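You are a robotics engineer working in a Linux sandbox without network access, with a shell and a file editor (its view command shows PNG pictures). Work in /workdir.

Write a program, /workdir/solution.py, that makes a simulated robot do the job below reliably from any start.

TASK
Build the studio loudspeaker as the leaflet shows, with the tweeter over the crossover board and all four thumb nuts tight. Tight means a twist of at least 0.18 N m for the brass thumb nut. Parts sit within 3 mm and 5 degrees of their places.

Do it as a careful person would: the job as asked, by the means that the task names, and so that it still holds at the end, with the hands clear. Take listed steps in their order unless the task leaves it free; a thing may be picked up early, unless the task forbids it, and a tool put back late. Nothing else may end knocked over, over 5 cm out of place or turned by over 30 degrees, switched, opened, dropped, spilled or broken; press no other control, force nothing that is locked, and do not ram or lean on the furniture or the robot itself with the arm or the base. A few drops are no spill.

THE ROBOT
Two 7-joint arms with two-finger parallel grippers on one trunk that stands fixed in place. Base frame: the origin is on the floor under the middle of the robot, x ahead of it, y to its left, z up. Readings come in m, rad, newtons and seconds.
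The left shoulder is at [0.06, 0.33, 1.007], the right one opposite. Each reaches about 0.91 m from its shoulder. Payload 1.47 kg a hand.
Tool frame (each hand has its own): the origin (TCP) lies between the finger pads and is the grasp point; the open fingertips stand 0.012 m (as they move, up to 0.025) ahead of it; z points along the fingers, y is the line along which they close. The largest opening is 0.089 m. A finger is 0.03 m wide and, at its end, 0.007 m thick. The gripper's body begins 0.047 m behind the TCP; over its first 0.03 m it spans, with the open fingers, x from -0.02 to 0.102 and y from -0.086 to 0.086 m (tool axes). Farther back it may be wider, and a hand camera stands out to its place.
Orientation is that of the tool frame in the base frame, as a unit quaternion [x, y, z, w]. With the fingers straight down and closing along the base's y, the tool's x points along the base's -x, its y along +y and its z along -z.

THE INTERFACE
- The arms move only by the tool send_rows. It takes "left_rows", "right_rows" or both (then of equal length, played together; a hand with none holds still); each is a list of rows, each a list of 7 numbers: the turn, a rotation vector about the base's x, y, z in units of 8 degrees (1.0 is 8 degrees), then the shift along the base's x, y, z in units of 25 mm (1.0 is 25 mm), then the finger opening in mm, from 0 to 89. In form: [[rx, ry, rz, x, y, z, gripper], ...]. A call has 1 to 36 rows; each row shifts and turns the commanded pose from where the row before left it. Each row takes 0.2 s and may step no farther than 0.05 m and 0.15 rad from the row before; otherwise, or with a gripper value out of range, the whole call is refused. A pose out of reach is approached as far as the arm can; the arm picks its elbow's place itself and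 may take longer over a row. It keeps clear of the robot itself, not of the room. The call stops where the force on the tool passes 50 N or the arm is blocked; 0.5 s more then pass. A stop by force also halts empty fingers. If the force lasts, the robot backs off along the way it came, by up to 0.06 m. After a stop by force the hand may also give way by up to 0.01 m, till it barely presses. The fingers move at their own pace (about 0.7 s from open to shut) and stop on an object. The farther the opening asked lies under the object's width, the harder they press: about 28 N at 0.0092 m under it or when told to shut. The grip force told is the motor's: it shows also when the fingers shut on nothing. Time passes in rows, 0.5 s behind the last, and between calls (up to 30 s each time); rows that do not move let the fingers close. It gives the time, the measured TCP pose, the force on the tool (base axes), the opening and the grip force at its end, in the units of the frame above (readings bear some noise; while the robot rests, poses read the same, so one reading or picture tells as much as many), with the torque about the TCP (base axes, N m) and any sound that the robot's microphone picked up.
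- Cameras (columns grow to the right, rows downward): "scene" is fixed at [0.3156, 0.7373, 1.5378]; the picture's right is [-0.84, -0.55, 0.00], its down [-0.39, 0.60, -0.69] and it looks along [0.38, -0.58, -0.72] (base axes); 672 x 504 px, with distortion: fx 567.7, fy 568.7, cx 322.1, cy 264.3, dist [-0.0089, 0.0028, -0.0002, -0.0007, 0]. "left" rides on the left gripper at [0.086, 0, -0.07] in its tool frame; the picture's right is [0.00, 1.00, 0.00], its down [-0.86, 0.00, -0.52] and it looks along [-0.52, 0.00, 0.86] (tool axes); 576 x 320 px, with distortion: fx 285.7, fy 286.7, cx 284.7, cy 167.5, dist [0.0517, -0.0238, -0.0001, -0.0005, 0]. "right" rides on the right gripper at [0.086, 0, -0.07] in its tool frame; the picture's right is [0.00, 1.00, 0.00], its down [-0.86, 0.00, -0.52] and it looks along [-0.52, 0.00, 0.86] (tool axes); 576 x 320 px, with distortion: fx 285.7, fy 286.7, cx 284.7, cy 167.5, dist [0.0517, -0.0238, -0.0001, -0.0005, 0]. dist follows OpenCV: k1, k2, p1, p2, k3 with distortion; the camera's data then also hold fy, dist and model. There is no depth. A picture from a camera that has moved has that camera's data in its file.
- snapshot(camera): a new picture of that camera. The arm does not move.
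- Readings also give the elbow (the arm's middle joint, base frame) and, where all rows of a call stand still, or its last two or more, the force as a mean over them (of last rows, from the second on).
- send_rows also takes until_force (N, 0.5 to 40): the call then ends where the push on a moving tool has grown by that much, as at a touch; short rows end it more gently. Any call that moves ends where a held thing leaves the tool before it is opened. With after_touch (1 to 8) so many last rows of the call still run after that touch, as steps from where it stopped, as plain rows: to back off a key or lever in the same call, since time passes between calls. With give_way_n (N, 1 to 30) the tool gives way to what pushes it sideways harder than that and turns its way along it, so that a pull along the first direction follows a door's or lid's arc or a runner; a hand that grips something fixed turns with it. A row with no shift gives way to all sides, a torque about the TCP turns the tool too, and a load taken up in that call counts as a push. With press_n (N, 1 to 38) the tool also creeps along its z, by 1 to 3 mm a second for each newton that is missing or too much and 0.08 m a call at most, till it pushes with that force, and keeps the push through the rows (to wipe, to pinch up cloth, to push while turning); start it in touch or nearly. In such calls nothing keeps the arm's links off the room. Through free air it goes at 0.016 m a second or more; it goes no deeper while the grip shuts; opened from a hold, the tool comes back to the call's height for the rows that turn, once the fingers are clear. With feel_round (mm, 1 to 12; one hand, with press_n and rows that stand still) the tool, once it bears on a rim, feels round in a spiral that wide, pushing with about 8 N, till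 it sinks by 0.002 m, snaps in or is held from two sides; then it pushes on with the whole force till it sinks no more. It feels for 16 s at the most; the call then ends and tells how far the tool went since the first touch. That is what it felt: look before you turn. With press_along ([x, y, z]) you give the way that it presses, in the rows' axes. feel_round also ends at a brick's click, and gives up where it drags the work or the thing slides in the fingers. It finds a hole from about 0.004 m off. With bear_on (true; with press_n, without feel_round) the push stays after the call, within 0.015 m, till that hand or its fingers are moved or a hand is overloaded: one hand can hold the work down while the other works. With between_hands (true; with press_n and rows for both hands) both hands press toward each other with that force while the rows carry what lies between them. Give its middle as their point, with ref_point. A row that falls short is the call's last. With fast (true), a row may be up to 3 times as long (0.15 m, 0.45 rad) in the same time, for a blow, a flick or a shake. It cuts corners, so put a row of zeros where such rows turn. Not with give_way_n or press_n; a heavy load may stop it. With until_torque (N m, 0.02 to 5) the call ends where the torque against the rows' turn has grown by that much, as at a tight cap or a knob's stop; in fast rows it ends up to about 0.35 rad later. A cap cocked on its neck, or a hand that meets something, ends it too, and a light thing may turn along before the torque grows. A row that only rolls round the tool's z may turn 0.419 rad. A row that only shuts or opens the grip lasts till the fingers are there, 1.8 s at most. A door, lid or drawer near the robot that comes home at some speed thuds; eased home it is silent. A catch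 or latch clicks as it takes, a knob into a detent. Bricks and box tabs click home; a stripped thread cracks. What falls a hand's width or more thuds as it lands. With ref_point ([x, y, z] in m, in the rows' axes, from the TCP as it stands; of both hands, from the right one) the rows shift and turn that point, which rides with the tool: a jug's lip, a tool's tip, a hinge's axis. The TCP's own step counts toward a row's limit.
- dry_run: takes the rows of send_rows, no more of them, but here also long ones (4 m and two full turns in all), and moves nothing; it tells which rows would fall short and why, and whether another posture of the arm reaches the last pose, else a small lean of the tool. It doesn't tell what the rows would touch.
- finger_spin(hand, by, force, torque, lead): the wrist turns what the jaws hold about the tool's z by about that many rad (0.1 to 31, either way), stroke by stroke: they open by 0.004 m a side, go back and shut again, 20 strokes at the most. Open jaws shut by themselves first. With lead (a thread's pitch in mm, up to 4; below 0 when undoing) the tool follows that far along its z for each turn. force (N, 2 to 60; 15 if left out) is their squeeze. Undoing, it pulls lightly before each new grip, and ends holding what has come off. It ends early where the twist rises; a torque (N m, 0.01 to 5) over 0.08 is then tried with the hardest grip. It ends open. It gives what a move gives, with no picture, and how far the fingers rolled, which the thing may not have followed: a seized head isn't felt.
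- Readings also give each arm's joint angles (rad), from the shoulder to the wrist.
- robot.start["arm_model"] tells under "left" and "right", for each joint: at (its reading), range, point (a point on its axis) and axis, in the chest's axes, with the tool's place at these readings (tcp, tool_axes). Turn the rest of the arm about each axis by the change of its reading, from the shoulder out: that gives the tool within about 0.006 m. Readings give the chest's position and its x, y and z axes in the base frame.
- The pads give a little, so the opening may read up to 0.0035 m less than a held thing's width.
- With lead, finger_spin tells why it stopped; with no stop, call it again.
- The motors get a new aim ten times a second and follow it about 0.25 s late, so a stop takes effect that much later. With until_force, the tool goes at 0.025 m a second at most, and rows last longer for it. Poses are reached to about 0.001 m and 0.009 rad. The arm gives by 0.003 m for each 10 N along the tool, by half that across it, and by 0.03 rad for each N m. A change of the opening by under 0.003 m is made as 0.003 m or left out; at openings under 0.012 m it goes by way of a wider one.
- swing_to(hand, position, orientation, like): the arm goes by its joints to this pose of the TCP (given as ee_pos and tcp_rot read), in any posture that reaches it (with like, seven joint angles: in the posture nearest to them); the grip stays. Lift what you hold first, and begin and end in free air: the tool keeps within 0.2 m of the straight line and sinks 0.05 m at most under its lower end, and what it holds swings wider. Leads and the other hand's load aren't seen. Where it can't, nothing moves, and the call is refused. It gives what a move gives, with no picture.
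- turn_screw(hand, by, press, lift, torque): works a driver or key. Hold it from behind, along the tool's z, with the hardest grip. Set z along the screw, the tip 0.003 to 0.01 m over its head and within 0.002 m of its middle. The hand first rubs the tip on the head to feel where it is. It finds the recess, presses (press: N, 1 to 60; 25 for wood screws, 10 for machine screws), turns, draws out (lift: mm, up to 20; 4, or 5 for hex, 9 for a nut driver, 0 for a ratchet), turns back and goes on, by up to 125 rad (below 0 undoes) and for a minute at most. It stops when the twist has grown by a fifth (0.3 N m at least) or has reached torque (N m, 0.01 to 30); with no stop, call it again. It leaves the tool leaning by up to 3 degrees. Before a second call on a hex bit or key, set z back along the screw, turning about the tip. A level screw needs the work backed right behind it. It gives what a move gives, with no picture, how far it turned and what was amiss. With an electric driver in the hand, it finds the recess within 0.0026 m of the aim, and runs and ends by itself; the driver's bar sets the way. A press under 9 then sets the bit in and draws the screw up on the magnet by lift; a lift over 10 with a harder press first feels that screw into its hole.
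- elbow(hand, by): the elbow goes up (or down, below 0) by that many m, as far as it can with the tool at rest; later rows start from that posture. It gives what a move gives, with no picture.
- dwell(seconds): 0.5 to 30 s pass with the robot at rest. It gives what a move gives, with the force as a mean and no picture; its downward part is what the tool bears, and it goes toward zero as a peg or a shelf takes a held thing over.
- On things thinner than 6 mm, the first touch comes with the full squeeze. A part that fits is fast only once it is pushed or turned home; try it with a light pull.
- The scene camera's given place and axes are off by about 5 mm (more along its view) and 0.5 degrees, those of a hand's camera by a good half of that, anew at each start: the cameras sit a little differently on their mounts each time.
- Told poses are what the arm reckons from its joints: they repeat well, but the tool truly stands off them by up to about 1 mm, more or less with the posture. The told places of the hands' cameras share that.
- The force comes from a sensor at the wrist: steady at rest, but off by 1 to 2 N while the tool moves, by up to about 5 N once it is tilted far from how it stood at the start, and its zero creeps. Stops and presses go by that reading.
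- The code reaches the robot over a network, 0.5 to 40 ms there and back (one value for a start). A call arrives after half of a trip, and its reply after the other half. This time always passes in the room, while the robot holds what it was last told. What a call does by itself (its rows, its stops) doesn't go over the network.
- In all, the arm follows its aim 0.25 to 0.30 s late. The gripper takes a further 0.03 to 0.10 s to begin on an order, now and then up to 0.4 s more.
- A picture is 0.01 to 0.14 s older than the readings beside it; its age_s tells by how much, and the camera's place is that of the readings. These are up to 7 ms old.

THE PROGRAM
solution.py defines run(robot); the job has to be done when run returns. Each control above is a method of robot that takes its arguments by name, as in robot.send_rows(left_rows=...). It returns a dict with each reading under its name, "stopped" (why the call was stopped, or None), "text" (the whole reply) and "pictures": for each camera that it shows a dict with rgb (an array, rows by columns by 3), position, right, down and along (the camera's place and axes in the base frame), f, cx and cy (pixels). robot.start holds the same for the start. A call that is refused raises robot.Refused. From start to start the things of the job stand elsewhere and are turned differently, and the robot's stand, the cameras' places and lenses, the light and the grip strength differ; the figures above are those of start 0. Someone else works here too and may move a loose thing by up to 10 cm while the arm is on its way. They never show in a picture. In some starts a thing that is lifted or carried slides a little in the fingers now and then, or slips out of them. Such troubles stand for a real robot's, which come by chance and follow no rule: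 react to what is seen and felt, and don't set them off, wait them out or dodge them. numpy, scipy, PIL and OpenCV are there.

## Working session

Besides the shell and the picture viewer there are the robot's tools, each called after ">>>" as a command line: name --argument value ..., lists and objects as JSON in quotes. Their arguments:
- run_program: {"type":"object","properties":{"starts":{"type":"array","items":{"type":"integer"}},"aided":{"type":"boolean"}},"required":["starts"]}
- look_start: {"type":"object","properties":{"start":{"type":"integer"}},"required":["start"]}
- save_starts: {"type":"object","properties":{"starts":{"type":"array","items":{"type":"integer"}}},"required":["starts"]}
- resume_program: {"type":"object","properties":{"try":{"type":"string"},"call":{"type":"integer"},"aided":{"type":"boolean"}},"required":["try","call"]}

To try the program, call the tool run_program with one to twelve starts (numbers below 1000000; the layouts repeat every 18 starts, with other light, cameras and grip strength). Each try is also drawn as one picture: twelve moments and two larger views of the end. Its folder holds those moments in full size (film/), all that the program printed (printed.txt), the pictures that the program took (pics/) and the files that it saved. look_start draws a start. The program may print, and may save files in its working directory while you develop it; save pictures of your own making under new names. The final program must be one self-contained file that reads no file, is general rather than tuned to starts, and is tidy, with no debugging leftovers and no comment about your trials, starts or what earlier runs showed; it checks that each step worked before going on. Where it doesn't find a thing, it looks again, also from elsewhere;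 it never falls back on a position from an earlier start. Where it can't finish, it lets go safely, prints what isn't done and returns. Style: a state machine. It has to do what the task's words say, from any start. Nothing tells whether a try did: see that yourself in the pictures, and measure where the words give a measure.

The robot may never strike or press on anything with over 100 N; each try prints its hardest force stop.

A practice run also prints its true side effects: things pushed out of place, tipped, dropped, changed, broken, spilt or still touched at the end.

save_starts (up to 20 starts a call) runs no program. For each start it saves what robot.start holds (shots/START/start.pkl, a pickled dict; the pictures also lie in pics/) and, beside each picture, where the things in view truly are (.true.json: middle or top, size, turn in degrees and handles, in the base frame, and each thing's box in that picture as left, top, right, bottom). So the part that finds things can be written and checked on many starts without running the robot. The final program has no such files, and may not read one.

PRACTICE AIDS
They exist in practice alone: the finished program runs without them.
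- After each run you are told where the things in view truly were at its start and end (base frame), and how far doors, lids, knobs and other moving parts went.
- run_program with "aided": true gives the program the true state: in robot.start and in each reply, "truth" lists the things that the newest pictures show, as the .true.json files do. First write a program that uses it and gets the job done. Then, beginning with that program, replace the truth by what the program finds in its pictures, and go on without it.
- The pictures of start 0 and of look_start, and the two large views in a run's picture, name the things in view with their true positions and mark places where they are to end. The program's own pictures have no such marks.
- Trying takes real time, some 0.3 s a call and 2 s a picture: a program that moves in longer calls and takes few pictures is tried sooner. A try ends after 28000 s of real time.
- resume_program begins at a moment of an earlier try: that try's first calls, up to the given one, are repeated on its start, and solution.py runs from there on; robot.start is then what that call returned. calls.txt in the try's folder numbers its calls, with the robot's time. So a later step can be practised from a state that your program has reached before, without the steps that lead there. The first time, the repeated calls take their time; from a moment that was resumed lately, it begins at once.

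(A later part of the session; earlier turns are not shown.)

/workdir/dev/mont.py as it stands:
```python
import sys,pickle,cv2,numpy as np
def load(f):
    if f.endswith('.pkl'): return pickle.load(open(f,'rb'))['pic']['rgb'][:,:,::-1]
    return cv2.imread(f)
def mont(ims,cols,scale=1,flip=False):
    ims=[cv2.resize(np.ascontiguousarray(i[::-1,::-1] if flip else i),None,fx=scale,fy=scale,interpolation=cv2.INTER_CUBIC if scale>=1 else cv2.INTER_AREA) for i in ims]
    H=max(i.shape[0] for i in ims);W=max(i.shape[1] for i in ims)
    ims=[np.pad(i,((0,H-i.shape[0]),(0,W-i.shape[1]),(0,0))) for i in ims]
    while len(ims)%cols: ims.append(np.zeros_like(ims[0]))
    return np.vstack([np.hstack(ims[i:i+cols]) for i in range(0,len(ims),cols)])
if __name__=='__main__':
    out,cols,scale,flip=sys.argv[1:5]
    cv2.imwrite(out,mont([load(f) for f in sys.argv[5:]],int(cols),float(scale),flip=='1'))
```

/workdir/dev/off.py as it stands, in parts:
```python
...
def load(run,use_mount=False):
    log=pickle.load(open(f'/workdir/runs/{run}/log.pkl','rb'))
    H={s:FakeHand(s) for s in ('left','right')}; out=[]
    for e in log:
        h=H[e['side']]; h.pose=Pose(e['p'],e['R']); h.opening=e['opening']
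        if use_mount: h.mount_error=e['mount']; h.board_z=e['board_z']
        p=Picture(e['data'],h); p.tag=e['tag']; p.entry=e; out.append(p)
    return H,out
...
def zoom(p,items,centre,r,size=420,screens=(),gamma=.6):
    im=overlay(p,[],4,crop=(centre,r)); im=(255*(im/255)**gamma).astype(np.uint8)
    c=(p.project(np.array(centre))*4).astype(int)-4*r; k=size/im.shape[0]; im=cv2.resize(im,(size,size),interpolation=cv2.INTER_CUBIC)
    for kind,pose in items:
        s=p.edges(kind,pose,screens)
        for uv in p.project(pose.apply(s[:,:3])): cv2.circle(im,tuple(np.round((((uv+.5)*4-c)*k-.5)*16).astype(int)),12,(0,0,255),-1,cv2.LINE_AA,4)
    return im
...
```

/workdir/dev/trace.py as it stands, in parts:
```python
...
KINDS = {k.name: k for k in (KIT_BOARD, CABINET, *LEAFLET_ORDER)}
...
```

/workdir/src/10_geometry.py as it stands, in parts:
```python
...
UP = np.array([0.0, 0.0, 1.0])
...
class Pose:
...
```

>>> run_program --starts '[2,3,4,5,6,7,8,9,10,17]' --aided true

```text
start 2: the program ran to its end; ended at 594 s after 335 calls; force stops 0; side effects: none; picture: runs/020_start2/film.png
truly, at the start (base frame, m): crossover board middle [0.583, -0.094, 0.769], turned 168.0 degrees; damping block middle [0.587, -0.244, 0.767], turned -62.0 degrees; baffle board middle [0.735, 0.245, 0.774], turned -90.0 degrees; woofer middle [0.527, 0.392, 0.784], turned -106.0 degrees; tweeter middle [0.579, -0.451, 0.769], turned -84.0 degrees; bass port tube middle [0.488, -0.051, 0.78], turned -11.0 degrees; loudspeaker face plate middle [0.735, -0.305, 0.772], turned -90.0 degrees; brass thumb nut middle [0.542, 0.025, 0.761], turned -63.0 degrees; brass thumb nut middle [0.483, -0.235, 0.761], turned -159.0 degrees; brass thumb nut middle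 [0.492, -0.191, 0.761], turned 8.0 degrees; loudspeaker kit board middle [0.655, -0.03, 0.754], turned -90.0 degrees; loudspeaker cabinet middle [0.717, -0.03, 0.814], turned -90.0 degrees
truly, at the end (base frame, m): crossover board middle [0.576, -0.099, 0.781], turned -90.0 degrees; baffle board middle [0.575, -0.048, 0.844], turned -90.0 degrees; woofer middle [0.576, -0.009, 0.842], turned -151.0 degrees; tweeter middle [0.599, -0.103, 0.847], turned -39.0 degrees; bass port tube middle [0.542, -0.103, 0.836], turned 4.0 degrees; loudspeaker face plate middle [0.575, -0.047, 0.857], turned -89.0 degrees; brass thumb nut middle [0.578, -0.269, 0.761], turned -108.0 degrees; brass thumb nut middle [0.483, -0.235, 0.761], turned -159.0 degrees; brass thumb nut middle [0.631, 0.049, 0.876], turned 67.0 degrees; loudspeaker cabinet middle [0.575, -0.047, 0.814], turned -90.0 degrees; loudspeaker kit board middle [0.655, -0.03, 0.754], turned -90.0 degrees; loudspeaker leaflet middle [0.999, -0.037, 0.873], turned -84.0 degrees
[331] run_down: a nut is not on its stud
Traceback (most recent call last):
  File "solution.py", line 1735, in run
    EXPERIMENT(job)
    ~~~~~~~~~~^^^^^
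  File "solution.py", line 1724, in EXPERIMENT
    def EXPERIMENT(job): job.run()
                         ~~~~~~~^^
  File "solution.py", line 1283, in run
    self.state = steps[self.state]()
                 ~~~~~~~~~~~~~~~~~^^
  File "solution.py", line 1483, in recover
    self.look_again(thing, [hand.picture()])
    ~~~~~~~~~~~~~~~^^^^^^^^^^^^^^^^^^^^^^^^^
  File "solution.py", line 1602, in look_again
    fit = fit_edges(thing.kind, old, pictures, ON_THE_BOARD, screens=bench.screens(thing), spans=(10, 7, 5, 3, 2))
  File "solution.py", line 725, in fit_edges
    pivot = pose @ UPRIGHT.shifted(kind.middle)
            ~~~~~^~~~~~~~~~~~~~~~~~~~~~~~~~~~~~
TypeError: unsupported operand type(s) for @: 'NoneType' and 'Pose'

calls 335 pics 82 cpu 68

start 3: the program ran to its end; ended at 1901 s after 680 calls; force stops 0; side effects: none; picture: runs/020_start3/film.png
truly, at the start (base frame, m): crossover board middle [0.504, 0.233, 0.769], turned 174.0 degrees; damping block middle [0.535, -0.027, 0.767], turned 79.0 degrees; baffle board middle [0.735, 0.295, 0.774], turned -90.0 degrees; woofer middle [0.564, 0.439, 0.784], turned 75.0 degrees; tweeter middle [0.578, -0.363, 0.769], turned 87.0 degrees; bass port tube middle [0.521, 0.142, 0.78], turned -154.0 degrees; loudspeaker face plate middle [0.735, -0.255, 0.772], turned -90.0 degrees; brass thumb nut middle [0.604, 0.261, 0.761], turned 152.0 degrees; brass thumb nut middle [0.564, 0.047, 0.761], turned 37.0 degrees; brass thumb nut middle [0.618, -0.11, 0.761], turned 3.0 degrees; brass thumb nut middle [0.589, 0.155, 0.761], turned -115.0 degrees; loudspeaker kit board middle [0.655, 0.02, 0.754], turned -90.0 degrees; loudspeaker cabinet middle [0.717, 0.02, 0.814], turned -90.0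 degrees
truly, at the end (base frame, m): baffle board middle [0.644, -0.002, 0.844], turned -89.0 degrees; woofer middle [0.643, 0.035, 0.842], turned 30.0 degrees; tweeter middle [0.668, -0.059, 0.847], turned 117.0 degrees; bass port tube middle [0.612, -0.059, 0.836], turned -154.0 degrees; loudspeaker face plate middle [0.643, -0.003, 0.857], turned -89.0 degrees; brass thumb nut middle [0.698, 0.094, 0.87], turned 8.0 degrees; brass thumb nut middle [0.589, -0.099, 0.87], turned -117.0 degrees; brass thumb nut middle [0.701, -0.098, 0.87], turned -15.0 degrees; brass thumb nut middle [0.586, 0.093, 0.87], turned 104.0 degrees
[678] not done: the thumb nuts are not all tight
calls 680 pics 125 cpu 65

start 4: the program ran to its end; ended at 942 s after 427 calls; force stops 0; side effects: none; picture: runs/020_start4/film.png
truly, at the start (base frame, m): crossover board middle [0.563, 0.22, 0.769], turned -90.0 degrees; damping block middle [0.547, -0.141, 0.767], turned 9.0 degrees; baffle board middle [0.735, 0.295, 0.774], turned -90.0 degrees; woofer middle [0.516, 0.428, 0.784], turned 126.0 degrees; tweeter middle [0.619, -0.349, 0.769], turned -3.0 degrees; bass port tube middle [0.57, 0.054, 0.78], turned 23.0 degrees; loudspeaker face plate middle [0.735, -0.255, 0.772], turned -90.0 degrees; brass thumb nut middle [0.622, -0.145, 0.761], turned 142.0 degrees; brass thumb nut middle [0.512, -0.265, 0.761], turned -118.0 degrees; brass thumb nut middle [0.487, 0.073, 0.761], turned 65.0 degrees; brass thumb nut middle [0.487, 0.172, 0.761], turned 132.0 degrees; loudspeaker kit board middle [0.655, 0.02, 0.754], turned -90.0 degrees; loudspeaker cabinet middle [0.717, 0.02, 0.814], turned -90.0 degrees
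truly, at the end (base frame, m): baffle board middle [0.635, 0.005, 0.844], turned -87.0 degrees; woofer middle [0.633, 0.042, 0.842], turned 84.0 degrees; tweeter middle [0.662, -0.05, 0.847], turned 33.0 degrees; bass port tube middle [0.605, -0.052, 0.836], turned 41.0 degrees; loudspeaker face plate middle [0.635, 0.006, 0.857], turned -87.0 degrees; brass thumb nut middle [0.573, 0.098, 0.876], turned -95.0 degrees; brass thumb nut middle [0.512, -0.265, 0.761], turned -118.0 degrees; brass thumb nut middle [0.696, -0.088, 0.87], turned -4.0 degrees; brass thumb nut middle [0.685, 0.104, 0.87], turned -169.0 degrees; loudspeaker cabinet middle [0.634, 0.005, 0.814], turned -87.0 degrees; loudspeaker kit board middle [0.655, 0.02, 0.754], turned -90.0 degrees
[189] take: the fingers met something on their way to the tweeter
[423] run_down: a nut is not on its stud
Traceback (most recent call last):
  File "solution.py", line 1735, in run
    EXPERIMENT(job)
    ~~~~~~~~~~^^^^^
  File "solution.py", line 1724, in EXPERIMENT
    def EXPERIMENT(job): job.run()
                         ~~~~~~~^^
  File "solution.py", line 1283, in run
    self.state = steps[self.state]()
                 ~~~~~~~~~~~~~~~~~^^
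  File "solution.py", line 1483, in recover
    self.look_again(thing, [hand.picture()])
    ~~~~~~~~~~~~~~~^^^^^^^^^^^^^^^^^^^^^^^^^
  File "solution.py", line 1602, in look_again
    fit = fit_edges(thing.kind, old, pictures, ON_THE_BOARD, screens=bench.screens(thing), spans=(10, 7, 5, 3, 2))
  File "solution.py", line 725, in fit_edges
    pivot = pose @ UPRIGHT.shifted(kind.middle)
            ~~~~~^~~~~~~~~~~~~~~~~~~~~~~~~~~~~~
TypeError: unsupported operand type(s) for @: 'NoneType' and 'Pose'

calls 427 pics 96 cpu 53

start 5: the program ran to its end; ended at 837 s after 417 calls; force stops 0; side effects: none; picture: runs/020_start5/film.png
truly, at the start (base frame, m): crossover board middle [0.534, 0.278, 0.769], turned -180.0 degrees; damping block middle [0.533, -0.393, 0.767], turned 45.0 degrees; baffle board middle [0.735, 0.295, 0.774], turned -90.0 degrees; woofer middle [0.523, 0.434, 0.784], turned -134.0 degrees; tweeter middle [0.612, -0.285, 0.769], turned -95.0 degrees; bass port tube middle [0.486, -0.029, 0.78], turned 21.0 degrees; loudspeaker face plate middle [0.735, -0.255, 0.772], turned -90.0 degrees; brass thumb nut middle [0.546, 0.078, 0.761], turned -123.0 degrees; brass thumb nut middle [0.617, -0.084, 0.761], turned 25.0 degrees; brass thumb nut middle [0.563, -0.064, 0.761], turned 83.0 degrees; brass thumb nut middle [0.488, -0.099, 0.761], turned -50.0 degrees; loudspeaker kit board middle [0.655, 0.02, 0.754], turned -90.0 degrees; loudspeaker cabinet middle [0.717, 0.02, 0.814], turned -90.0 degrees
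truly, at the end (base frame, m): baffle board middle [0.651, 0.008, 0.844], turned -90.0 degrees; woofer middle [0.652, 0.046, 0.842], turned -179.0 degrees; tweeter middle [0.675, -0.048, 0.847], turned -66.0 degrees; bass port tube middle [0.618, -0.047, 0.836], turned 18.0 degrees; loudspeaker face plate middle [0.651, 0.008, 0.857], turned -89.0 degrees; brass thumb nut middle [0.546, 0.078, 0.761], turned -123.0 degrees; brass thumb nut middle [0.708, -0.088, 0.871], turned -74.0 degrees; brass thumb nut middle [0.595, 0.103, 0.876], turned 82.0 degrees; brass thumb nut middle [0.707, 0.104, 0.873], turned -9.0 degrees; loudspeaker cabinet middle [0.651, 0.008, 0.814], turned -89.0 degrees; loudspeaker kit board middle [0.655, 0.02, 0.754], turned -90.0 degrees; loudspeaker leaflet middle [0.997, -0.038, 0.873], turned -88.0 degrees
[413] run_down: a nut is not on its stud
Traceback (most recent call last):
  File "solution.py", line 1735, in run
    EXPERIMENT(job)
    ~~~~~~~~~~^^^^^
  File "solution.py", line 1724, in EXPERIMENT
    def EXPERIMENT(job): job.run()
                         ~~~~~~~^^
  File "solution.py", line 1283, in run
    self.state = steps[self.state]()
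                 ~~~~~~~~~~~~~~~~~^^
  File "solution.py", line 1483, in recover
    self.look_again(thing, [hand.picture()])
    ~~~~~~~~~~~~~~~^^^^^^^^^^^^^^^^^^^^^^^^^
  File "solution.py", line 1602, in look_again
    fit = fit_edges(thing.kind, old, pictures, ON_THE_BOARD, screens=bench.screens(thing), spans=(10, 7, 5, 3, 2))
  File "solution.py", line 725, in fit_edges
    pivot = pose @ UPRIGHT.shifted(kind.middle)
            ~~~~~^~~~~~~~~~~~~~~~~~~~~~~~~~~~~~
TypeError: unsupported operand type(s) for @: 'NoneType' and 'Pose'

calls 417 pics 94 cpu 53

start 6: the program ran to its end; ended at 955 s after 428 calls; force stops 0; side effects: none; picture: runs/020_start6/film.png
truly, at the start (base frame, m): crossover board middle [0.572, 0.241, 0.769], turned -40.0 degrees; damping block middle [0.603, -0.339, 0.767], turned -23.0 degrees; baffle board middle [0.735, 0.295, 0.774], turned -90.0 degrees; woofer middle [0.544, 0.448, 0.784], turned 119.0 degrees; tweeter middle [0.498, -0.348, 0.769], turned 123.0 degrees; bass port tube middle [0.52, 0.135, 0.78], turned -10.0 degrees; loudspeaker face plate middle [0.735, -0.255, 0.772], turned -90.0 degrees; brass thumb nut middle [0.867, 0.048, 0.749], turned -158.0 degrees; brass thumb nut middle [0.523, -0.125, 0.761], turned -99.0 degrees; brass thumb nut middle [0.489, -0.036, 0.761], turned -159.0 degrees; brass thumb nut middle [0.483, -0.249, 0.761], turned 132.0 degrees; loudspeaker kit board middle [0.655, 0.02, 0.754], turned -90.0 degrees; loudspeaker cabinet middle [0.717, 0.02, 0.814], turned -90.0 degrees
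truly, at the end (base frame, m): baffle board middle [0.638, -0.004, 0.844], turned -90.0 degrees; woofer middle [0.638, 0.033, 0.842], turned 74.0 degrees; tweeter middle [0.662, -0.06, 0.847], turned 153.0 degrees; bass port tube middle [0.606, -0.06, 0.836], turned -40.0 degrees; loudspeaker face plate middle [0.638, -0.004, 0.857], turned -89.0 degrees; brass thumb nut middle [0.578, -0.206, 0.761], turned -173.0 degrees; brass thumb nut middle [0.582, 0.092, 0.876], turned -86.0 degrees; brass thumb nut middle [0.694, 0.093, 0.871], turned 72.0 degrees; brass thumb nut middle [0.695, -0.099, 0.871], turned 66.0 degrees; loudspeaker cabinet middle [0.638, -0.003, 0.814], turned -90.0 degrees; loudspeaker kit board middle [0.655, 0.02, 0.754], turned -90.0 degrees; loudspeaker leaflet middle [1.007, 0.065, 0.873], turned -96.0 degrees
[121] fit: the left arm did not get where it was sent (it fell short)
[424] run_down: a nut is not on its stud
Traceback (most recent call last):
  File "solution.py", line 1735, in run
    EXPERIMENT(job)
    ~~~~~~~~~~^^^^^
  File "solution.py", line 1724, in EXPERIMENT
    def EXPERIMENT(job): job.run()
                         ~~~~~~~^^
  File "solution.py", line 1283, in run
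    self.state = steps[self.state]()
                 ~~~~~~~~~~~~~~~~~^^
  File "solution.py", line 1483, in recover
    self.look_again(thing, [hand.picture()])
    ~~~~~~~~~~~~~~~^^^^^^^^^^^^^^^^^^^^^^^^^
  File "solution.py", line 1602, in look_again
    fit = fit_edges(thing.kind, old, pictures, ON_THE_BOARD, screens=bench.screens(thing), spans=(10, 7, 5, 3, 2))
  File "solution.py", line 725, in fit_edges
    pivot = pose @ UPRIGHT.shifted(kind.middle)
            ~~~~~^~~~~~~~~~~~~~~~~~~~~~~~~~~~~~
TypeError: unsupported operand type(s) for @: 'NoneType' and 'Pose'

calls 428 pics 98 cpu 45

start 7: the program ran to its end; ended at 176 s after 88 calls; force stops 0; side effects: none; picture: runs/020_start7/film.png
truly, at the start (base frame, m): crossover board middle [0.563, 0.27, 0.769], turned -90.0 degrees; damping block middle [0.527, -0.097, 0.767], turned -116.0 degrees; baffle board middle [0.735, 0.345, 0.774], turned -90.0 degrees; woofer middle [0.565, 0.41, 0.784], turned -90.0 degrees; tweeter middle [0.612, -0.201, 0.769], turned 147.0 degrees; bass port tube middle [0.828, 0.185, 0.78], turned -175.0 degrees; loudspeaker face plate middle [0.735, -0.205, 0.772], turned -90.0 degrees; brass thumb nut middle [0.58, 0.033, 0.761], turned -46.0 degrees; brass thumb nut middle [0.482, -0.237, 0.761], turned -70.0 degrees; brass thumb nut middle [0.485, -0.188, 0.761], turned 123.0 degrees; brass thumb nut middle [0.508, 0.039, 0.761], turned 95.0 degrees
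truly, at the end (base frame, m): crossover board middle [0.563, 0.27, 0.769], turned -90.0 degrees; damping block middle [0.527, -0.097, 0.767], turned -116.0 degrees; baffle board middle [0.735, 0.345, 0.774], turned -90.0 degrees; woofer middle [0.565, 0.41, 0.784], turned -90.0 degrees; tweeter middle [0.612, -0.201, 0.769], turned 147.0 degrees; bass port tube middle [0.828, 0.185, 0.78], turned -175.0 degrees; loudspeaker face plate middle [0.735, -0.205, 0.772], turned -90.0 degrees; brass thumb nut middle [0.58, 0.033, 0.761], turned -46.0 degrees
[44] take: the fingers met something on their way to the thumb nut
[55] take: the fingers met something on their way to the thumb nut
[68] take: the fingers met something on their way to the thumb nut
[81] take: the fingers met something on their way to the thumb nut
[85] not done: the damping block is not in its place
[85] not done: the crossover board is not in its place
[85] not done: the baffle board is not in its place
[85] not done: the woofer is not in its place
[85] not done: the tweeter is not in its place
[85] not done: the bass port tube is not in its place
[85] not done: the face plate is not in its place
[85] not done: the thumb nut is not in its place
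[85] not done: the thumb nut is not in its place
[85] not done: the thumb nut is not in its place
[85] not done: the thumb nut is not in its place
[85] not done: the thumb nuts are not all tight
calls 88 pics 28 cpu 44

start 8: the program ran to its end; ended at 857 s after 411 calls; force stops 0; side effects: none; picture: runs/020_start8/film.png
truly, at the start (base frame, m): crossover board middle [0.509, 0.29, 0.769], turned 169.0 degrees; damping block middle [0.53, -0.246, 0.767], turned 157.0 degrees; baffle board middle [0.735, 0.345, 0.774], turned -90.0 degrees; woofer middle [0.565, 0.41, 0.784], turned -90.0 degrees; tweeter middle [0.522, -0.051, 0.769], turned 77.0 degrees; bass port tube middle [0.59, 0.043, 0.78], turned 78.0 degrees; loudspeaker face plate middle [0.735, -0.205, 0.772], turned -90.0 degrees; brass thumb nut middle [0.502, 0.143, 0.761], turned -25.0 degrees; brass thumb nut middle [0.615, -0.196, 0.761], turned 64.0 degrees; brass thumb nut middle [0.844, 0.045, 0.752], turned 86.0 degrees; brass thumb nut middle [0.526, 0.015, 0.761], turned 162.0 degrees; loudspeaker kit board middle [0.655, 0.07, 0.754], turned -90.0 degrees; loudspeaker cabinet middle [0.717, 0.07, 0.814], turned -90.0 degrees
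truly, at the end (base frame, m): baffle board middle [0.648, 0.026, 0.844], turned -91.0 degrees; woofer middle [0.649, 0.063, 0.842], turned -138.0 degrees; tweeter middle [0.67, -0.03, 0.847], turned -60.0 degrees; bass port tube middle [0.613, -0.029, 0.836], turned 171.0 degrees; loudspeaker face plate middle [0.647, 0.027, 0.857], turned -92.0 degrees; brass thumb nut middle [0.505, 0.122, 0.764], turned 3.0 degrees; brass thumb nut middle [0.701, -0.071, 0.87], turned 98.0 degrees; brass thumb nut middle [0.844, 0.045, 0.752], turned 86.0 degrees; brass thumb nut middle [0.526, 0.015, 0.761], turned 162.0 degrees
[49] set_down: the left arm did not get where it was sent (stopped in row 11 (left hand): the held thing left the tool; the commanded pose is now the measured one)
[177] take: the left arm did not get where it was sent (stopped in row 5 (left hand): the held thing left the tool; the commanded pose is now the measured one)
[382] take: the left arm did not get where it was sent (stopped in row 7 (left hand): the held thing left the tool; the commanded pose is now the measured one)
[404] take: the left arm did not get where it was sent (it fell short)
[409] not done: the thumb nut is not in its place
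[409] not done: the thumb nut is not in its place
[409] not done: the thumb nut is not in its place
[409] not done: the thumb nuts are not all tight
calls 411 pics 96 cpu 60

start 9: the program ran to its end; ended at 715 s after 358 calls; force stops 0; side effects: none; picture: runs/020_start9/film.png
truly, at the start (base frame, m): crossover board middle [0.55, 0.186, 0.769], turned 57.0 degrees; damping block middle [0.536, -0.21, 0.767], turned -149.0 degrees; baffle board middle [0.735, 0.245, 0.774], turned -90.0 degrees; woofer middle [0.571, 0.4, 0.784], turned 121.0 degrees; tweeter middle [0.52, -0.368, 0.769], turned 81.0 degrees; bass port tube middle [0.509, -0.048, 0.78], turned 145.0 degrees; loudspeaker face plate middle [0.735, -0.305, 0.772], turned -90.0 degrees; brass thumb nut middle [0.506, 0.012, 0.761], turned -139.0 degrees; brass thumb nut middle [0.592, -0.301, 0.761], turned -39.0 degrees; brass thumb nut middle [0.516, 0.282, 0.761], turned -111.0 degrees; brass thumb nut middle [0.6, 0.01, 0.761], turned 33.0 degrees; loudspeaker kit board middle [0.655, -0.03, 0.754], turned -90.0 degrees; loudspeaker cabinet middle [0.717, -0.03, 0.814], turned -90.0 degrees
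truly, at the end (base frame, m): crossover board middle [0.629, -0.101, 0.781], turned 90.0 degrees; baffle board middle [0.629, -0.049, 0.844], turned -90.0 degrees; woofer middle [0.63, -0.01, 0.842], turned 77.0 degrees; tweeter middle [0.651, -0.105, 0.847], turned 94.0 degrees; bass port tube middle [0.597, -0.106, 0.836], turned 23.0 degrees; loudspeaker face plate middle [0.629, -0.049, 0.857], turned -90.0 degrees; brass thumb nut middle [0.506, 0.012, 0.761], turned -139.0 degrees; brass thumb nut middle [0.685, -0.145, 0.872], turned -138.0 degrees; brass thumb nut middle [0.574, 0.048, 0.876], turned 32.0 degrees; loudspeaker cabinet middle [0.63, -0.049, 0.814], turned -90.0 degrees; loudspeaker kit board middle [0.655, -0.03, 0.754], turned -90.0 degrees
[82] take: the right arm did not get where it was sent (stopped in row 7 (right hand): the held thing left the tool; the commanded pose is now the measured one)
[354] run_down: a nut is not on its stud
Traceback (most recent call last):
  File "solution.py", line 1735, in run
    EXPERIMENT(job)
    ~~~~~~~~~~^^^^^
  File "solution.py", line 1724, in EXPERIMENT
    def EXPERIMENT(job): job.run()
                         ~~~~~~~^^
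  File "solution.py", line 1283, in run
    self.state = steps[self.state]()
                 ~~~~~~~~~~~~~~~~~^^
  File "solution.py", line 1483, in recover
    self.look_again(thing, [hand.picture()])
    ~~~~~~~~~~~~~~~^^^^^^^^^^^^^^^^^^^^^^^^^
  File "solution.py", line 1602, in look_again
    fit = fit_edges(thing.kind, old, pictures, ON_THE_BOARD, screens=bench.screens(thing), spans=(10, 7, 5, 3, 2))
  File "solution.py", line 725, in fit_edges
    pivot = pose @ UPRIGHT.shifted(kind.middle)
            ~~~~~^~~~~~~~~~~~~~~~~~~~~~~~~~~~~~
TypeError: unsupported operand type(s) for @: 'NoneType' and 'Pose'

calls 358 pics 85 cpu 52

start 10: the program ran to its end; ended at 1297 s after 550 calls; force stops 0; side effects: none; picture: runs/020_start10/film.png
truly, at the start (base frame, m): crossover board middle [0.546, 0.111, 0.769], turned 76.0 degrees; damping block middle [0.614, -0.362, 0.767], turned -176.0 degrees; baffle board middle [0.735, 0.195, 0.774], turned -90.0 degrees; woofer middle [0.589, 0.333, 0.784], turned 83.0 degrees; tweeter middle [0.522, -0.354, 0.769], turned -6.0 degrees; bass port tube middle [0.488, 0.3, 0.78], turned 61.0 degrees; loudspeaker face plate middle [0.735, -0.355, 0.772], turned -90.0 degrees; brass thumb nut middle [0.56, -0.217, 0.761], turned -163.0 degrees; brass thumb nut middle [0.527, -0.085, 0.761], turned -62.0 degrees; brass thumb nut middle [0.549, -0.136, 0.761], turned 165.0 degrees; brass thumb nut middle [0.826, -0.102, 0.761], turned -108.0 degrees
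truly, at the end (base frame, m): crossover board middle [0.605, -0.174, 0.781], turned 90.0 degrees; baffle board middle [0.605, -0.122, 0.844], turned -91.0 degrees; woofer middle [0.606, -0.084, 0.843], turned 52.0 degrees; tweeter middle [0.627, -0.178, 0.847], turned 9.0 degrees; bass port tube middle [0.572, -0.177, 0.836], turned 20.0 degrees; loudspeaker face plate middle [0.605, -0.121, 0.86], turned -90.0 degrees; brass thumb nut middle [0.55, -0.025, 0.873], turned -177.0 degrees; brass thumb nut middle [0.66, -0.218, 0.874], turned 25.0 degrees; brass thumb nut middle [0.548, -0.217, 0.878], turned 160.0 degrees; loudspeaker cabinet middle [0.605, -0.122, 0.814], turned -90.0 degrees; loudspeaker kit board middle [0.655, -0.08, 0.754], turned -90.0 degrees
[79] take: the right arm did not get where it was sent (stopped in row 5 (right hand): the held thing left the tool; the commanded pose is now the measured one)
[546] run_down: a nut is not on its stud
Traceback (most recent call last):
  File "solution.py", line 1735, in run
    EXPERIMENT(job)
    ~~~~~~~~~~^^^^^
  File "solution.py", line 1724, in EXPERIMENT
    def EXPERIMENT(job): job.run()
                         ~~~~~~~^^
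  File "solution.py", line 1283, in run
    self.state = steps[self.state]()
                 ~~~~~~~~~~~~~~~~~^^
  File "solution.py", line 1483, in recover
    self.look_again(thing, [hand.picture()])
    ~~~~~~~~~~~~~~~^^^^^^^^^^^^^^^^^^^^^^^^^
  File "solution.py", line 1602, in look_again
    fit = fit_edges(thing.kind, old, pictures, ON_THE_BOARD, screens=bench.screens(thing), spans=(10, 7, 5, 3, 2))
  File "solution.py", line 725, in fit_edges
    pivot = pose @ UPRIGHT.shifted(kind.middle)
            ~~~~~^~~~~~~~~~~~~~~~~~~~~~~~~~~~~~
TypeError: unsupported operand type(s) for @: 'NoneType' and 'Pose'

calls 550 pics 114 cpu 60

start 17: the program ran to its end; ended at 1803 s after 631 calls; force stops 0; side effects: none; picture: runs/020_start17/film.png
truly, at the start (base frame, m): crossover board middle [0.576, 0.249, 0.769], turned 158.0 degrees; damping block middle [0.515, 0.129, 0.767], turned -177.0 degrees; baffle board middle [0.735, 0.345, 0.774], turned -90.0 degrees; woofer middle [0.553, 0.49, 0.784], turned -5.0 degrees; tweeter middle [0.594, -0.288, 0.769], turned -135.0 degrees; bass port tube middle [0.601, 0.371, 0.78], turned 91.0 degrees; loudspeaker face plate middle [0.735, -0.205, 0.772], turned -90.0 degrees; brass thumb nut middle [0.62, -0.172, 0.761], turned 24.0 degrees; brass thumb nut middle [0.579, 0.13, 0.761], turned -170.0 degrees; brass thumb nut middle [0.502, -0.265, 0.761], turned 75.0 degrees
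truly, at the end (base frame, m): baffle board middle [0.643, 0.025, 0.844], turned -90.0 degrees; woofer middle [0.644, 0.063, 0.842], turned -50.0 degrees; tweeter middle [0.667, -0.03, 0.847], turned -123.0 degrees; bass port tube middle [0.61, -0.032, 0.836], turned 61.0 degrees; loudspeaker face plate middle [0.644, 0.024, 0.857], turned -90.0 degrees; brass thumb nut middle [0.588, 0.12, 0.871], turned 93.0 degrees; brass thumb nut middle [0.7, -0.072, 0.87], turned -139.0 degrees; brass thumb nut middle [0.7, 0.12, 0.87], turned 77.0 degrees
[281] fit: the left arm did not get where it was sent (it fell short)
[623] tighten: a nut is not on its stud
[628] no way to go on was found
[628] not done: the thumb nut is not in its place
[628] not done: the thumb nuts are not all tight
calls 631 pics 126 cpu 54
```

```bash
cd /workdir; for n in 2 3 4 5 6 9 10 17; do echo "-- $n"; grep "  nut \|spun" runs/020_start$n/trace.txt | cut -c1-110 | head -$([ $n = 3 ] && echo 40 || echo 7); done
```

```text
-- 2
[331]   nut 0.53 55 [ 0.05 -0.19  9.37]   ERR [3.2 2.9 7.3] t0
-- 3
[301]   nut 0.75 57 [0.1  0.21 5.64]   ERR [ 0.6 -0.3 -1.1] t0
[304]   spun 18.68 7 [-0.04, -0.03, -0.01] [-0.32  0.7  -2.9 ] 603
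[308]   nut 0.77 57 [0.08 0.23 2.63]   ERR [ 0.6 -0.2 -1. ] t0
[311]   spun 11.52 5 [-0.03, -0.03, 0.0] [ 0.01  0.67 -1.28] 652.6
[315]   nut 0.74 57 [0.11 0.24 0.93]   ERR [ 0.8 -0.6 -0.8] t0
[342]   nut 0.74 57 [-0.1   0.27  5.33]   ERR [-0.7 -0.5  0.2] t0
[345]   spun 18.68 7 [0.03, 0.04, -0.01] [ 0.34  0.81 -2.57] 764.6
[349]   nut 0.79 57 [-0.05  0.21  2.36]   ERR [-0.6 -0.4  0.2] t0
[356]   spun 9.809 5 [-0.01, 0.04, 0.0] [ 0.565   0.6802 -1.0298] 818.6
[360]   nut 0.68 57 [-0.03  0.18  0.9 ]   ERR [-0.5 -0.3  0.8] t0
[410]   nut 0.76 55 [0.15 0.35 5.71]   ERR [ 0.6 -0.7 -0.5] t0
[417]   spun 19.02 7 [-0.02, -0.01, -0.01] [-0.11  1.01 -3.26] 972.5
[421]   nut 0.73 55 [0.12 0.31 2.69]   ERR [ 0.8 -0.4 -0.5] t0
[427]   spun 11.85 5 [-0.03, 0.02, -0.01] [-0.48  0.82 -1.87] 1026
[431]   nut 0.75 55 [0.09 0.24 0.88]   ERR [ 0.6 -0.9 -0.5] t0
[476]   nut 0.78 55 [-0.06  0.22  5.07]   ERR [-1.  -0.7 -0. ] t0
[480]   spun 19.02 7 [-0.01, 0.04, -0.02] [ 0.92  0.87 -2.04] 1177
[484]   nut 0.71 55 [-0.09  0.25  1.98]   ERR [-1.1 -0.8 -0.2] t0
[487]   spun 7.435 4 [0.02, 0.03, -0.02] [ 1.21  0.77 -2.72] 1215
[491]   nut 0.73 55 [-0.09  0.27  0.86]   ERR [-1.  -0.9 -0.3] t0
[494]   nut 0.7 56 [0.09 0.23 0.82]   ERR [ 0.6 -0.6 -0.4] t0
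[497]   spun 9.687 6 [-0.03, -0.01, -0.02] [-0.43  1.24 -2.78] 1278
[502]   nut 0.62 55 [-0.13  0.32  0.05]   ERR [-0.8 -1.  -0.2] t0
[508]   spun 8.325 6 [0.0, 0.04, -0.01] [ 0.26  1.91 -1.43] 1347
[512]   nut 0.67 57 [-0.05  0.21 -0.01]   ERR [-1.4 -0.9 -0. ] t0
[518]   spun 9.285 6 [0.0, 0.02, -0.02] [ 0.79  0.81 -1.56] 1405
[523]   nut 0.8 55 [0.02 0.08 0.68]   ERR [ 0.8 -0.9 -0.2] t0
[527]   spun 6.894 5 [-0.02, 0.0, -0.01] [-0.76  1.99 -1.58] 1456
[531]   nut 0.7 56 [ 0.08  0.23 -0.24]   ERR [ 0.4 -0.8 -1. ] t0
[534]   spun 0.017 2 [0.0, -0.02, 0.0] [ 0.8364  0.5214 -0.4849] 1476
[539]   nut 0.8 55 [ 0.08 -0.02 -1.31]   ERR [-1.9 -0.7 -0.6] t0
[548]   spun 1.484 3 [0.0, 0.08, -0.02] [ 0.95  1.35 -1.05] 1511
[552]   nut 0.65 57 [-0.03  0.25 -1.38]   ERR [-1.7 -0.8 -0.7] t0
[556]   spun 0.349 2 [0.01, 0.07, -0.02] [-0.7   1.06 -1.25] 1533
[561]   nut 0.78 55 [ 0.06  0.12 -0.35]   ERR [ 0.7 -0.6 -0.1] t0
[565]   spun 1.065 2 [0.0, -0.02, -0.01] [-0.12  0.41 -0.38] 1563
[569]   nut 0.7 57 [ 0.06  0.18 -0.24]   ERR [ 0.8 -1.  -0.8] t0
[572]   spun 0.017 2 [0.02, 0.0, 0.0] [ 0.1   0.89 -0.31] 1583
[577]   nut 0.73 55 [ 0.08 -0.01 -1.4 ]   ERR [-1.  -0.6 -0.3] t0
[581]   spun 0.489 2 [-0.01, 0.05, -0.01] [ 0.5466  0.5455 -0.7023] 1611
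-- 4
[318]   nut 0.71 55 [-0.13 -0.24  6.62]   ERR [ 1.2 -1.   0.6] t0
[325]   spun 18.5 7 [0.02, -0.03, 0.02] [-0.21 -0.11 -3.83] 605.4
[329]   nut 0.7 56 [-0.17 -0.25  3.69]   ERR [ 1.4 -0.7  0.9] t0
[334]   spun 18.19 7 [0.02, -0.03, 0.03] [-1.17 -0.35 -3.56] 678.3
[338]   nut 0.62 56 [-0.12 -0.22  0.92]   ERR [1.6 0.7 0.1] t0
[364]   nut 0.88 57 [-0.03 -0.04  6.81]   ERR [0.8 0.5 2.5] t0
[367]   spun 18.68 7 [-0.06, 0.04, -0.01] [-0.75 -0.6  -3.33] 791
-- 5
[326]   nut 0.7 57 [ 0.02 -0.11  4.66]   ERR [-1.7  1.  -2.1] t0
[330]   spun 18.68 7 [0.02, 0.01, 0.0] [ 1.31 -1.8  -3.8 ] 614.1
[334]   nut 0.72 57 [ 0.03 -0.05  1.71]   ERR [-1.5  0.8 -1.5] t0
[362]   nut 0.7 57 [ 0.1  -0.28  5.62]   ERR [-0.1  1.2  0.4] t0
[366]   spun 18.68 7 [0.1, 0.08, 0.01] [ 0.95 -1.37 -1.91] 724.5
[370]   nut 0.7 57 [ 0.12 -0.33  3.08]   ERR [-0.   1.1  0.9] t0
[374]   spun 14.29 6 [0.11, 0.06, 0.01] [ 0.65 -1.67 -2.07] 784.1
-- 6
[339]   nut 0.75 55 [0.09 0.24 5.43]   ERR [-0.9  0.9 -0.4] t0
[344]   spun 18.68 7 [-0.16, 0.1, -0.01] [ 0.35 -0.04 -2.62] 666.4
[348]   nut 0.77 56 [0.09 0.21 2.31]   ERR [ 0.1  1.  -0.7] t0
[351]   spun 9.477 5 [-0.08, 0.11, 0.0] [ 1.12 -0.96 -1.09] 714.9
[355]   nut 0.79 56 [0.08 0.21 0.84]   ERR [ 0.1  0.9 -0.1] t0
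[379]   nut 0.74 57 [-0.08  0.15  5.95]   ERR [0.9 0.4 2.9] t0
[382]   spun 18.68 7 [-0.08, 0.07, 0.01] [-0.12  0.49 -4.09] 833.5
-- 9
[314]   nut 0.72 57 [-0.06  0.16  5.1 ]   ERR [0.2 0.5 0.2] t0
[317]   spun 18.68 7 [0.02, -0.04, 0.01] [-0.05  0.16 -3.98] 631
[321]   nut 0.77 57 [-0.04  0.12  2.13]   ERR [ 0.3  0.5 -0. ] t0
[325]   spun 8.325 4 [-0.01, -0.05, 0.01] [-0.4971 -0.2356 -1.0783] 670.6
[329]   nut 0.77 57 [-0.01  0.1   0.87]   ERR [0.3 0.4 0. ] t0
[354]   nut 0.27 55 [ 0.17 -0.31  5.87]   ERR [0.  2.7 2. ] t0
-- 10
[378]   nut 0.56 55 [-0.12  0.06  9.71]   ERR [4.2 2.1 6.4] t0
[383]   spun 18.5 7 [0.01, -0.02, -0.02] [-3.98 -1.47 -3.28] 726.1
[387]   nut 0.61 56 [-0.12  0.08  6.19]   ERR [3.7 1.9 5.8] t0
[390]   spun 18.68 7 [0.05, -0.07, -0.01] [-3.68 -1.59 -1.76] 797.4
[394]   nut 0.66 56 [-0.1   0.04  3.21]   ERR [4.1 1.8 5.8] t0
[399]   spun 11.45 8 [0.03, -0.03, -0.01] [-3.95 -1.11 -1.12] 872
[437]   nut 0.75 57 [-0.04 -0.15  8.09]   ERR [1.  0.3 2.4] t1
-- 17
[373]   nut 0.75 57 [-0.05 -0.05  5.24]   ERR [ 0.9  0.1 -1.6] t0
[376]   spun 18.68 7 [-0.06, -0.06, -0.01] [-0.68 -0.15 -3.01] 706.5
[380]   nut 0.84 57 [-0.05 -0.07  2.33]   ERR [ 1.1 -0.  -1.5] t0
[386]   spun 9.599 5 [0.0, 0.03, -0.01] [-0.75  0.35 -1.68] 757.8
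[390]   nut 0.77 57 [-0.05 -0.1   0.84]   ERR [ 1.1 -0.  -0.7] t0
[417]   nut 0.84 55 [-0.12  0.15  8.01]   ERR [-0.6  0.2  1.4] t0
[420]   spun 18.5 7 [-0.03, 0.05, -0.02] [-0.34 -0.56 -4.02] 866.6
```

```bash
cd /workdir; cat dev/show.py; cat > my/t15.py <<'E'
exec(open('/workdir/dev/off.py').read())
ims=[]
for run,tag in [a.split(':') for a in sys.argv[1:]]:
    H,P=load(run,True); p=[q for q in P if q.tag<=int(tag)][-1]; p.hand.mount_error=p.entry['mount']
    name,c,R=p.entry['fits'][-1]
    ims.append(zoom(p,[(KINDS[name],Pose(c,R))],c+UP*.01,40,320))
while len(ims)%4: ims.append(ims[0]*0)
cv2.imwrite('/workdir/my/a.png',np.vstack([np.hstack(ims[i:i+4]) for i in range(0,len(ims),4)]))
E
python3 my/t15.py 020_start2:331 020_start4:423 020_start5:413 020_start6:424 020_start9:354 020_start10:546 020_start17:623 020_start3:600
```

```text
"""show.py RUN cols scale tag... : pictures with fitted dots (tag may be a-b)"""
import sys,pickle,cv2,numpy as np
sys.path.insert(0,'/workdir/dev'); from mont import mont
L=pickle.load(open(f'/workdir/runs/{sys.argv[1]}/log.pkl','rb')); sc=float(sys.argv[3]); ims=[]
want=lambda t: any(int(x.split('-')[0])<=t<=int(x.split('-')[-1]) for x in sys.argv[4:])
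for e in L:
    if not want(e['tag']): continue
    im=(255*(np.asarray(e['data']['rgb'])[:,:,::-1]/255)**0.75).astype(np.uint8); im=cv2.resize(im,None,fx=sc,fy=sc,interpolation=cv2.INTER_CUBIC)
    for d,c in zip(e['dots'],[(0,0,255),(0,255,255),(255,0,255),(255,255,0)]*3):
        for uv in d: cv2.circle(im,tuple(np.round(((uv+.5)*sc-.5)*16).astype(int)),10,c,-1,cv2.LINE_AA,4)
    cv2.putText(im,f"{e['tag']}{e['side'][0]}",(4,16),0,.55,(255,255,255),2); ims.append(im)
cv2.imwrite('/workdir/my/a.png',mont(ims,int(sys.argv[2]))); print(len(ims))
```

View /workdir/my/a.png

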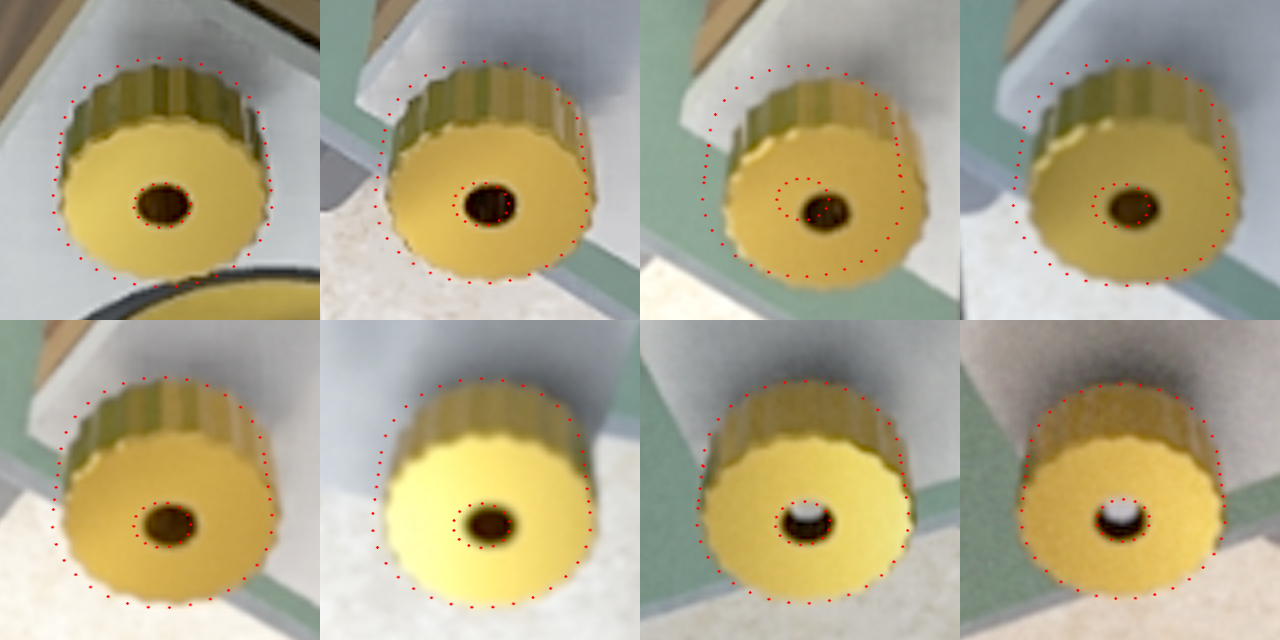

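```bash
cd /workdir
for n in 3 17; do grep -A1 "~ finger_spin" runs/020_start$n/trace.txt | grep -v "^--" | paste - - | tail -20 | sed 's/the twist at the wrist rose to the torque asked for/TW/; s/~ finger_spin//; s/   */ /g' | cut -c1-170 | awk '{print}' | tail -$([ $n = 3 ] && echo 20 || echo 9); echo; done; grep -B3 -A1 "met something" runs/020_start7/trace.txt | cut -c1-200 | head -12; grep -n "RELAY" runs/020_start7/trace.txt | head -3
```

```text
[497] TW | 	[497] spun 9.687 6 [-0.03, -0.01, -0.02] [-0.43 1.24 -2.78] 1278
[508] TW | 	[508] spun 8.325 6 [0.0, 0.04, -0.01] [ 0.26 1.91 -1.43] 1347
[518] TW | 	[518] spun 9.285 6 [0.0, 0.02, -0.02] [ 0.79 0.81 -1.56] 1405
[527] TW | 	[527] spun 6.894 5 [-0.02, 0.0, -0.01] [-0.76 1.99 -1.58] 1456
[534] TW | 	[534] spun 0.017 2 [0.0, -0.02, 0.0] [ 0.8364 0.5214 -0.4849] 1476
[548] TW | 	[548] spun 1.484 3 [0.0, 0.08, -0.02] [ 0.95 1.35 -1.05] 1511
[556] TW | 	[556] spun 0.349 2 [0.01, 0.07, -0.02] [-0.7 1.06 -1.25] 1533
[565] TW | 	[565] spun 1.065 2 [0.0, -0.02, -0.01] [-0.12 0.41 -0.38] 1563
[572] TW | 	[572] spun 0.017 2 [0.02, 0.0, 0.0] [ 0.1 0.89 -0.31] 1583
[581] TW | 	[581] spun 0.489 2 [-0.01, 0.05, -0.01] [ 0.5466 0.5455 -0.7023] 1611
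[591] TW | 	[591] spun 0.873 2 [0.01, 0.07, -0.02] [ 0.6845 0.5879 -0.4528] 1637
[599] TW | 	[599] spun 0.175 2 [0.0, -0.02, -0.01] [-0.4293 0.4086 -0.6366] 1663
[608] TW | 	[608] spun 0.017 2 [0.0, -0.01, -0.01] [ 0.04 0.4 -0.17] 1684
[620] TW | 	[620] spun 1.571 3 [0.02, 0.09, -0.02] [ 1.29 -0.52 -0.33] 1719
[627] TW | 	[627] spun 1.082 3 [0.01, 0.07, -0.02] [ 1.0166 0.5375 -0.6176] 1744
[636] TW | 	[636] spun 0.175 2 [0.02, -0.02, -0.01] [ 0.3662 0.0103 -0.6834] 1772
[644] TW | 	[644] spun 0.017 2 [0.01, -0.02, -0.02] [ 0.02 0.81 -0.67] 1792
[657] TW | 	[657] spun 1.571 3 [-0.01, 0.1, -0.02] [ 1.36 0.5 -0.69] 1828
[665] TW | 	[665] spun 1.85 4 [0.0, 0.11, -0.02] [ 0.89 0.5 -1.18] 1862
[676] TW | 	[676] spun 0.017 2 [0.0, 0.01, -0.02] [-0.4663 0.5269 -0.5643] 1893

[541] TW | 	[541] spun 3.456 6 [0.06, -0.04, 0.01] [ 1.67 -0.75 -0.09] 1361
[551] None | ; fingers rolled: 19.024 ; strokes: 7	[551] spun 19.02 7 [0.07, 0.01, -0.02] [-0.79 -0.18 -4.33] 1439
[560] TW | 	[560] spun 3.019 4 [0.08, -0.05, -0.03] [-0.5013 0.0181 -0.6452] 1477
[574] TW | 	[574] spun 9.128 6 [0.01, 0.04, 0.0] [ 0.5 0.06 -2.61] 1546
[581] TW | 	[581] spun 0.297 2 [-0.01, -0.04, 0.0] [ 0.19 -0.4 0.48] 1566
[590] TW | 	[590] spun 8.255 6 [0.05, -0.01, -0.02] [-0.91 -0.35 -1.87] 1626
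[597] TW | 	[597] spun 0.96 2 [0.06, -0.01, -0.02] [-1.29 -0.29 -0.07] 1650
[605] TW | 	[605] spun 0.017 2 [-0.03, -0.01, -0.01] [ 0.7749 -0.656 -0.4398] 1675
[618] TW | 	[618] spun 7.819 11 [0.04, 0.04, -0.01] [ 0.21 0.98 -1.1 ] 1772

[37] == TAKE
[39]   look again 0.88 57 [ 0.3561 -0.9331 -0.0096] 0   ERR [-0.4  0.1 -0.5] t0
[42]   look again 0.84 110 [ 0.12 -0.24  0.79] 0   ERR [-0.3 -0.1  0.3] t0
[44] !! take: the fingers met something on their way to the thumb nut
[44] == RECOVER
--
[48] == TAKE
[50]   look again 0.84 57 [0.02 0.   0.01] 0   ERR [-0.6  0.4  0.3] t0
[53]   look again 0.88 114 [ 0.3537 -0.1087  0.2263] 0   ERR [-0.2  0.3  0.5] t0
[55] !! take: the fingers met something on their way to the thumb nut
[55] == RECOVER
--
22:[37] RELAY thumb nut (0.579,0.034,t0) right h75/0>h-0/0 ease 12.4 to (0.577,-0.304,t0)
30:[48] RELAY thumb nut (0.579,0.033,t0) right h75/0>h-0/0 ease 12.3 to (0.577,-0.304,t0)
38:[59] RELAY thumb nut (0.580,0.033,t0) right h75/0>h-0/0 ease 12.3 to (0.577,-0.304,t0)
```

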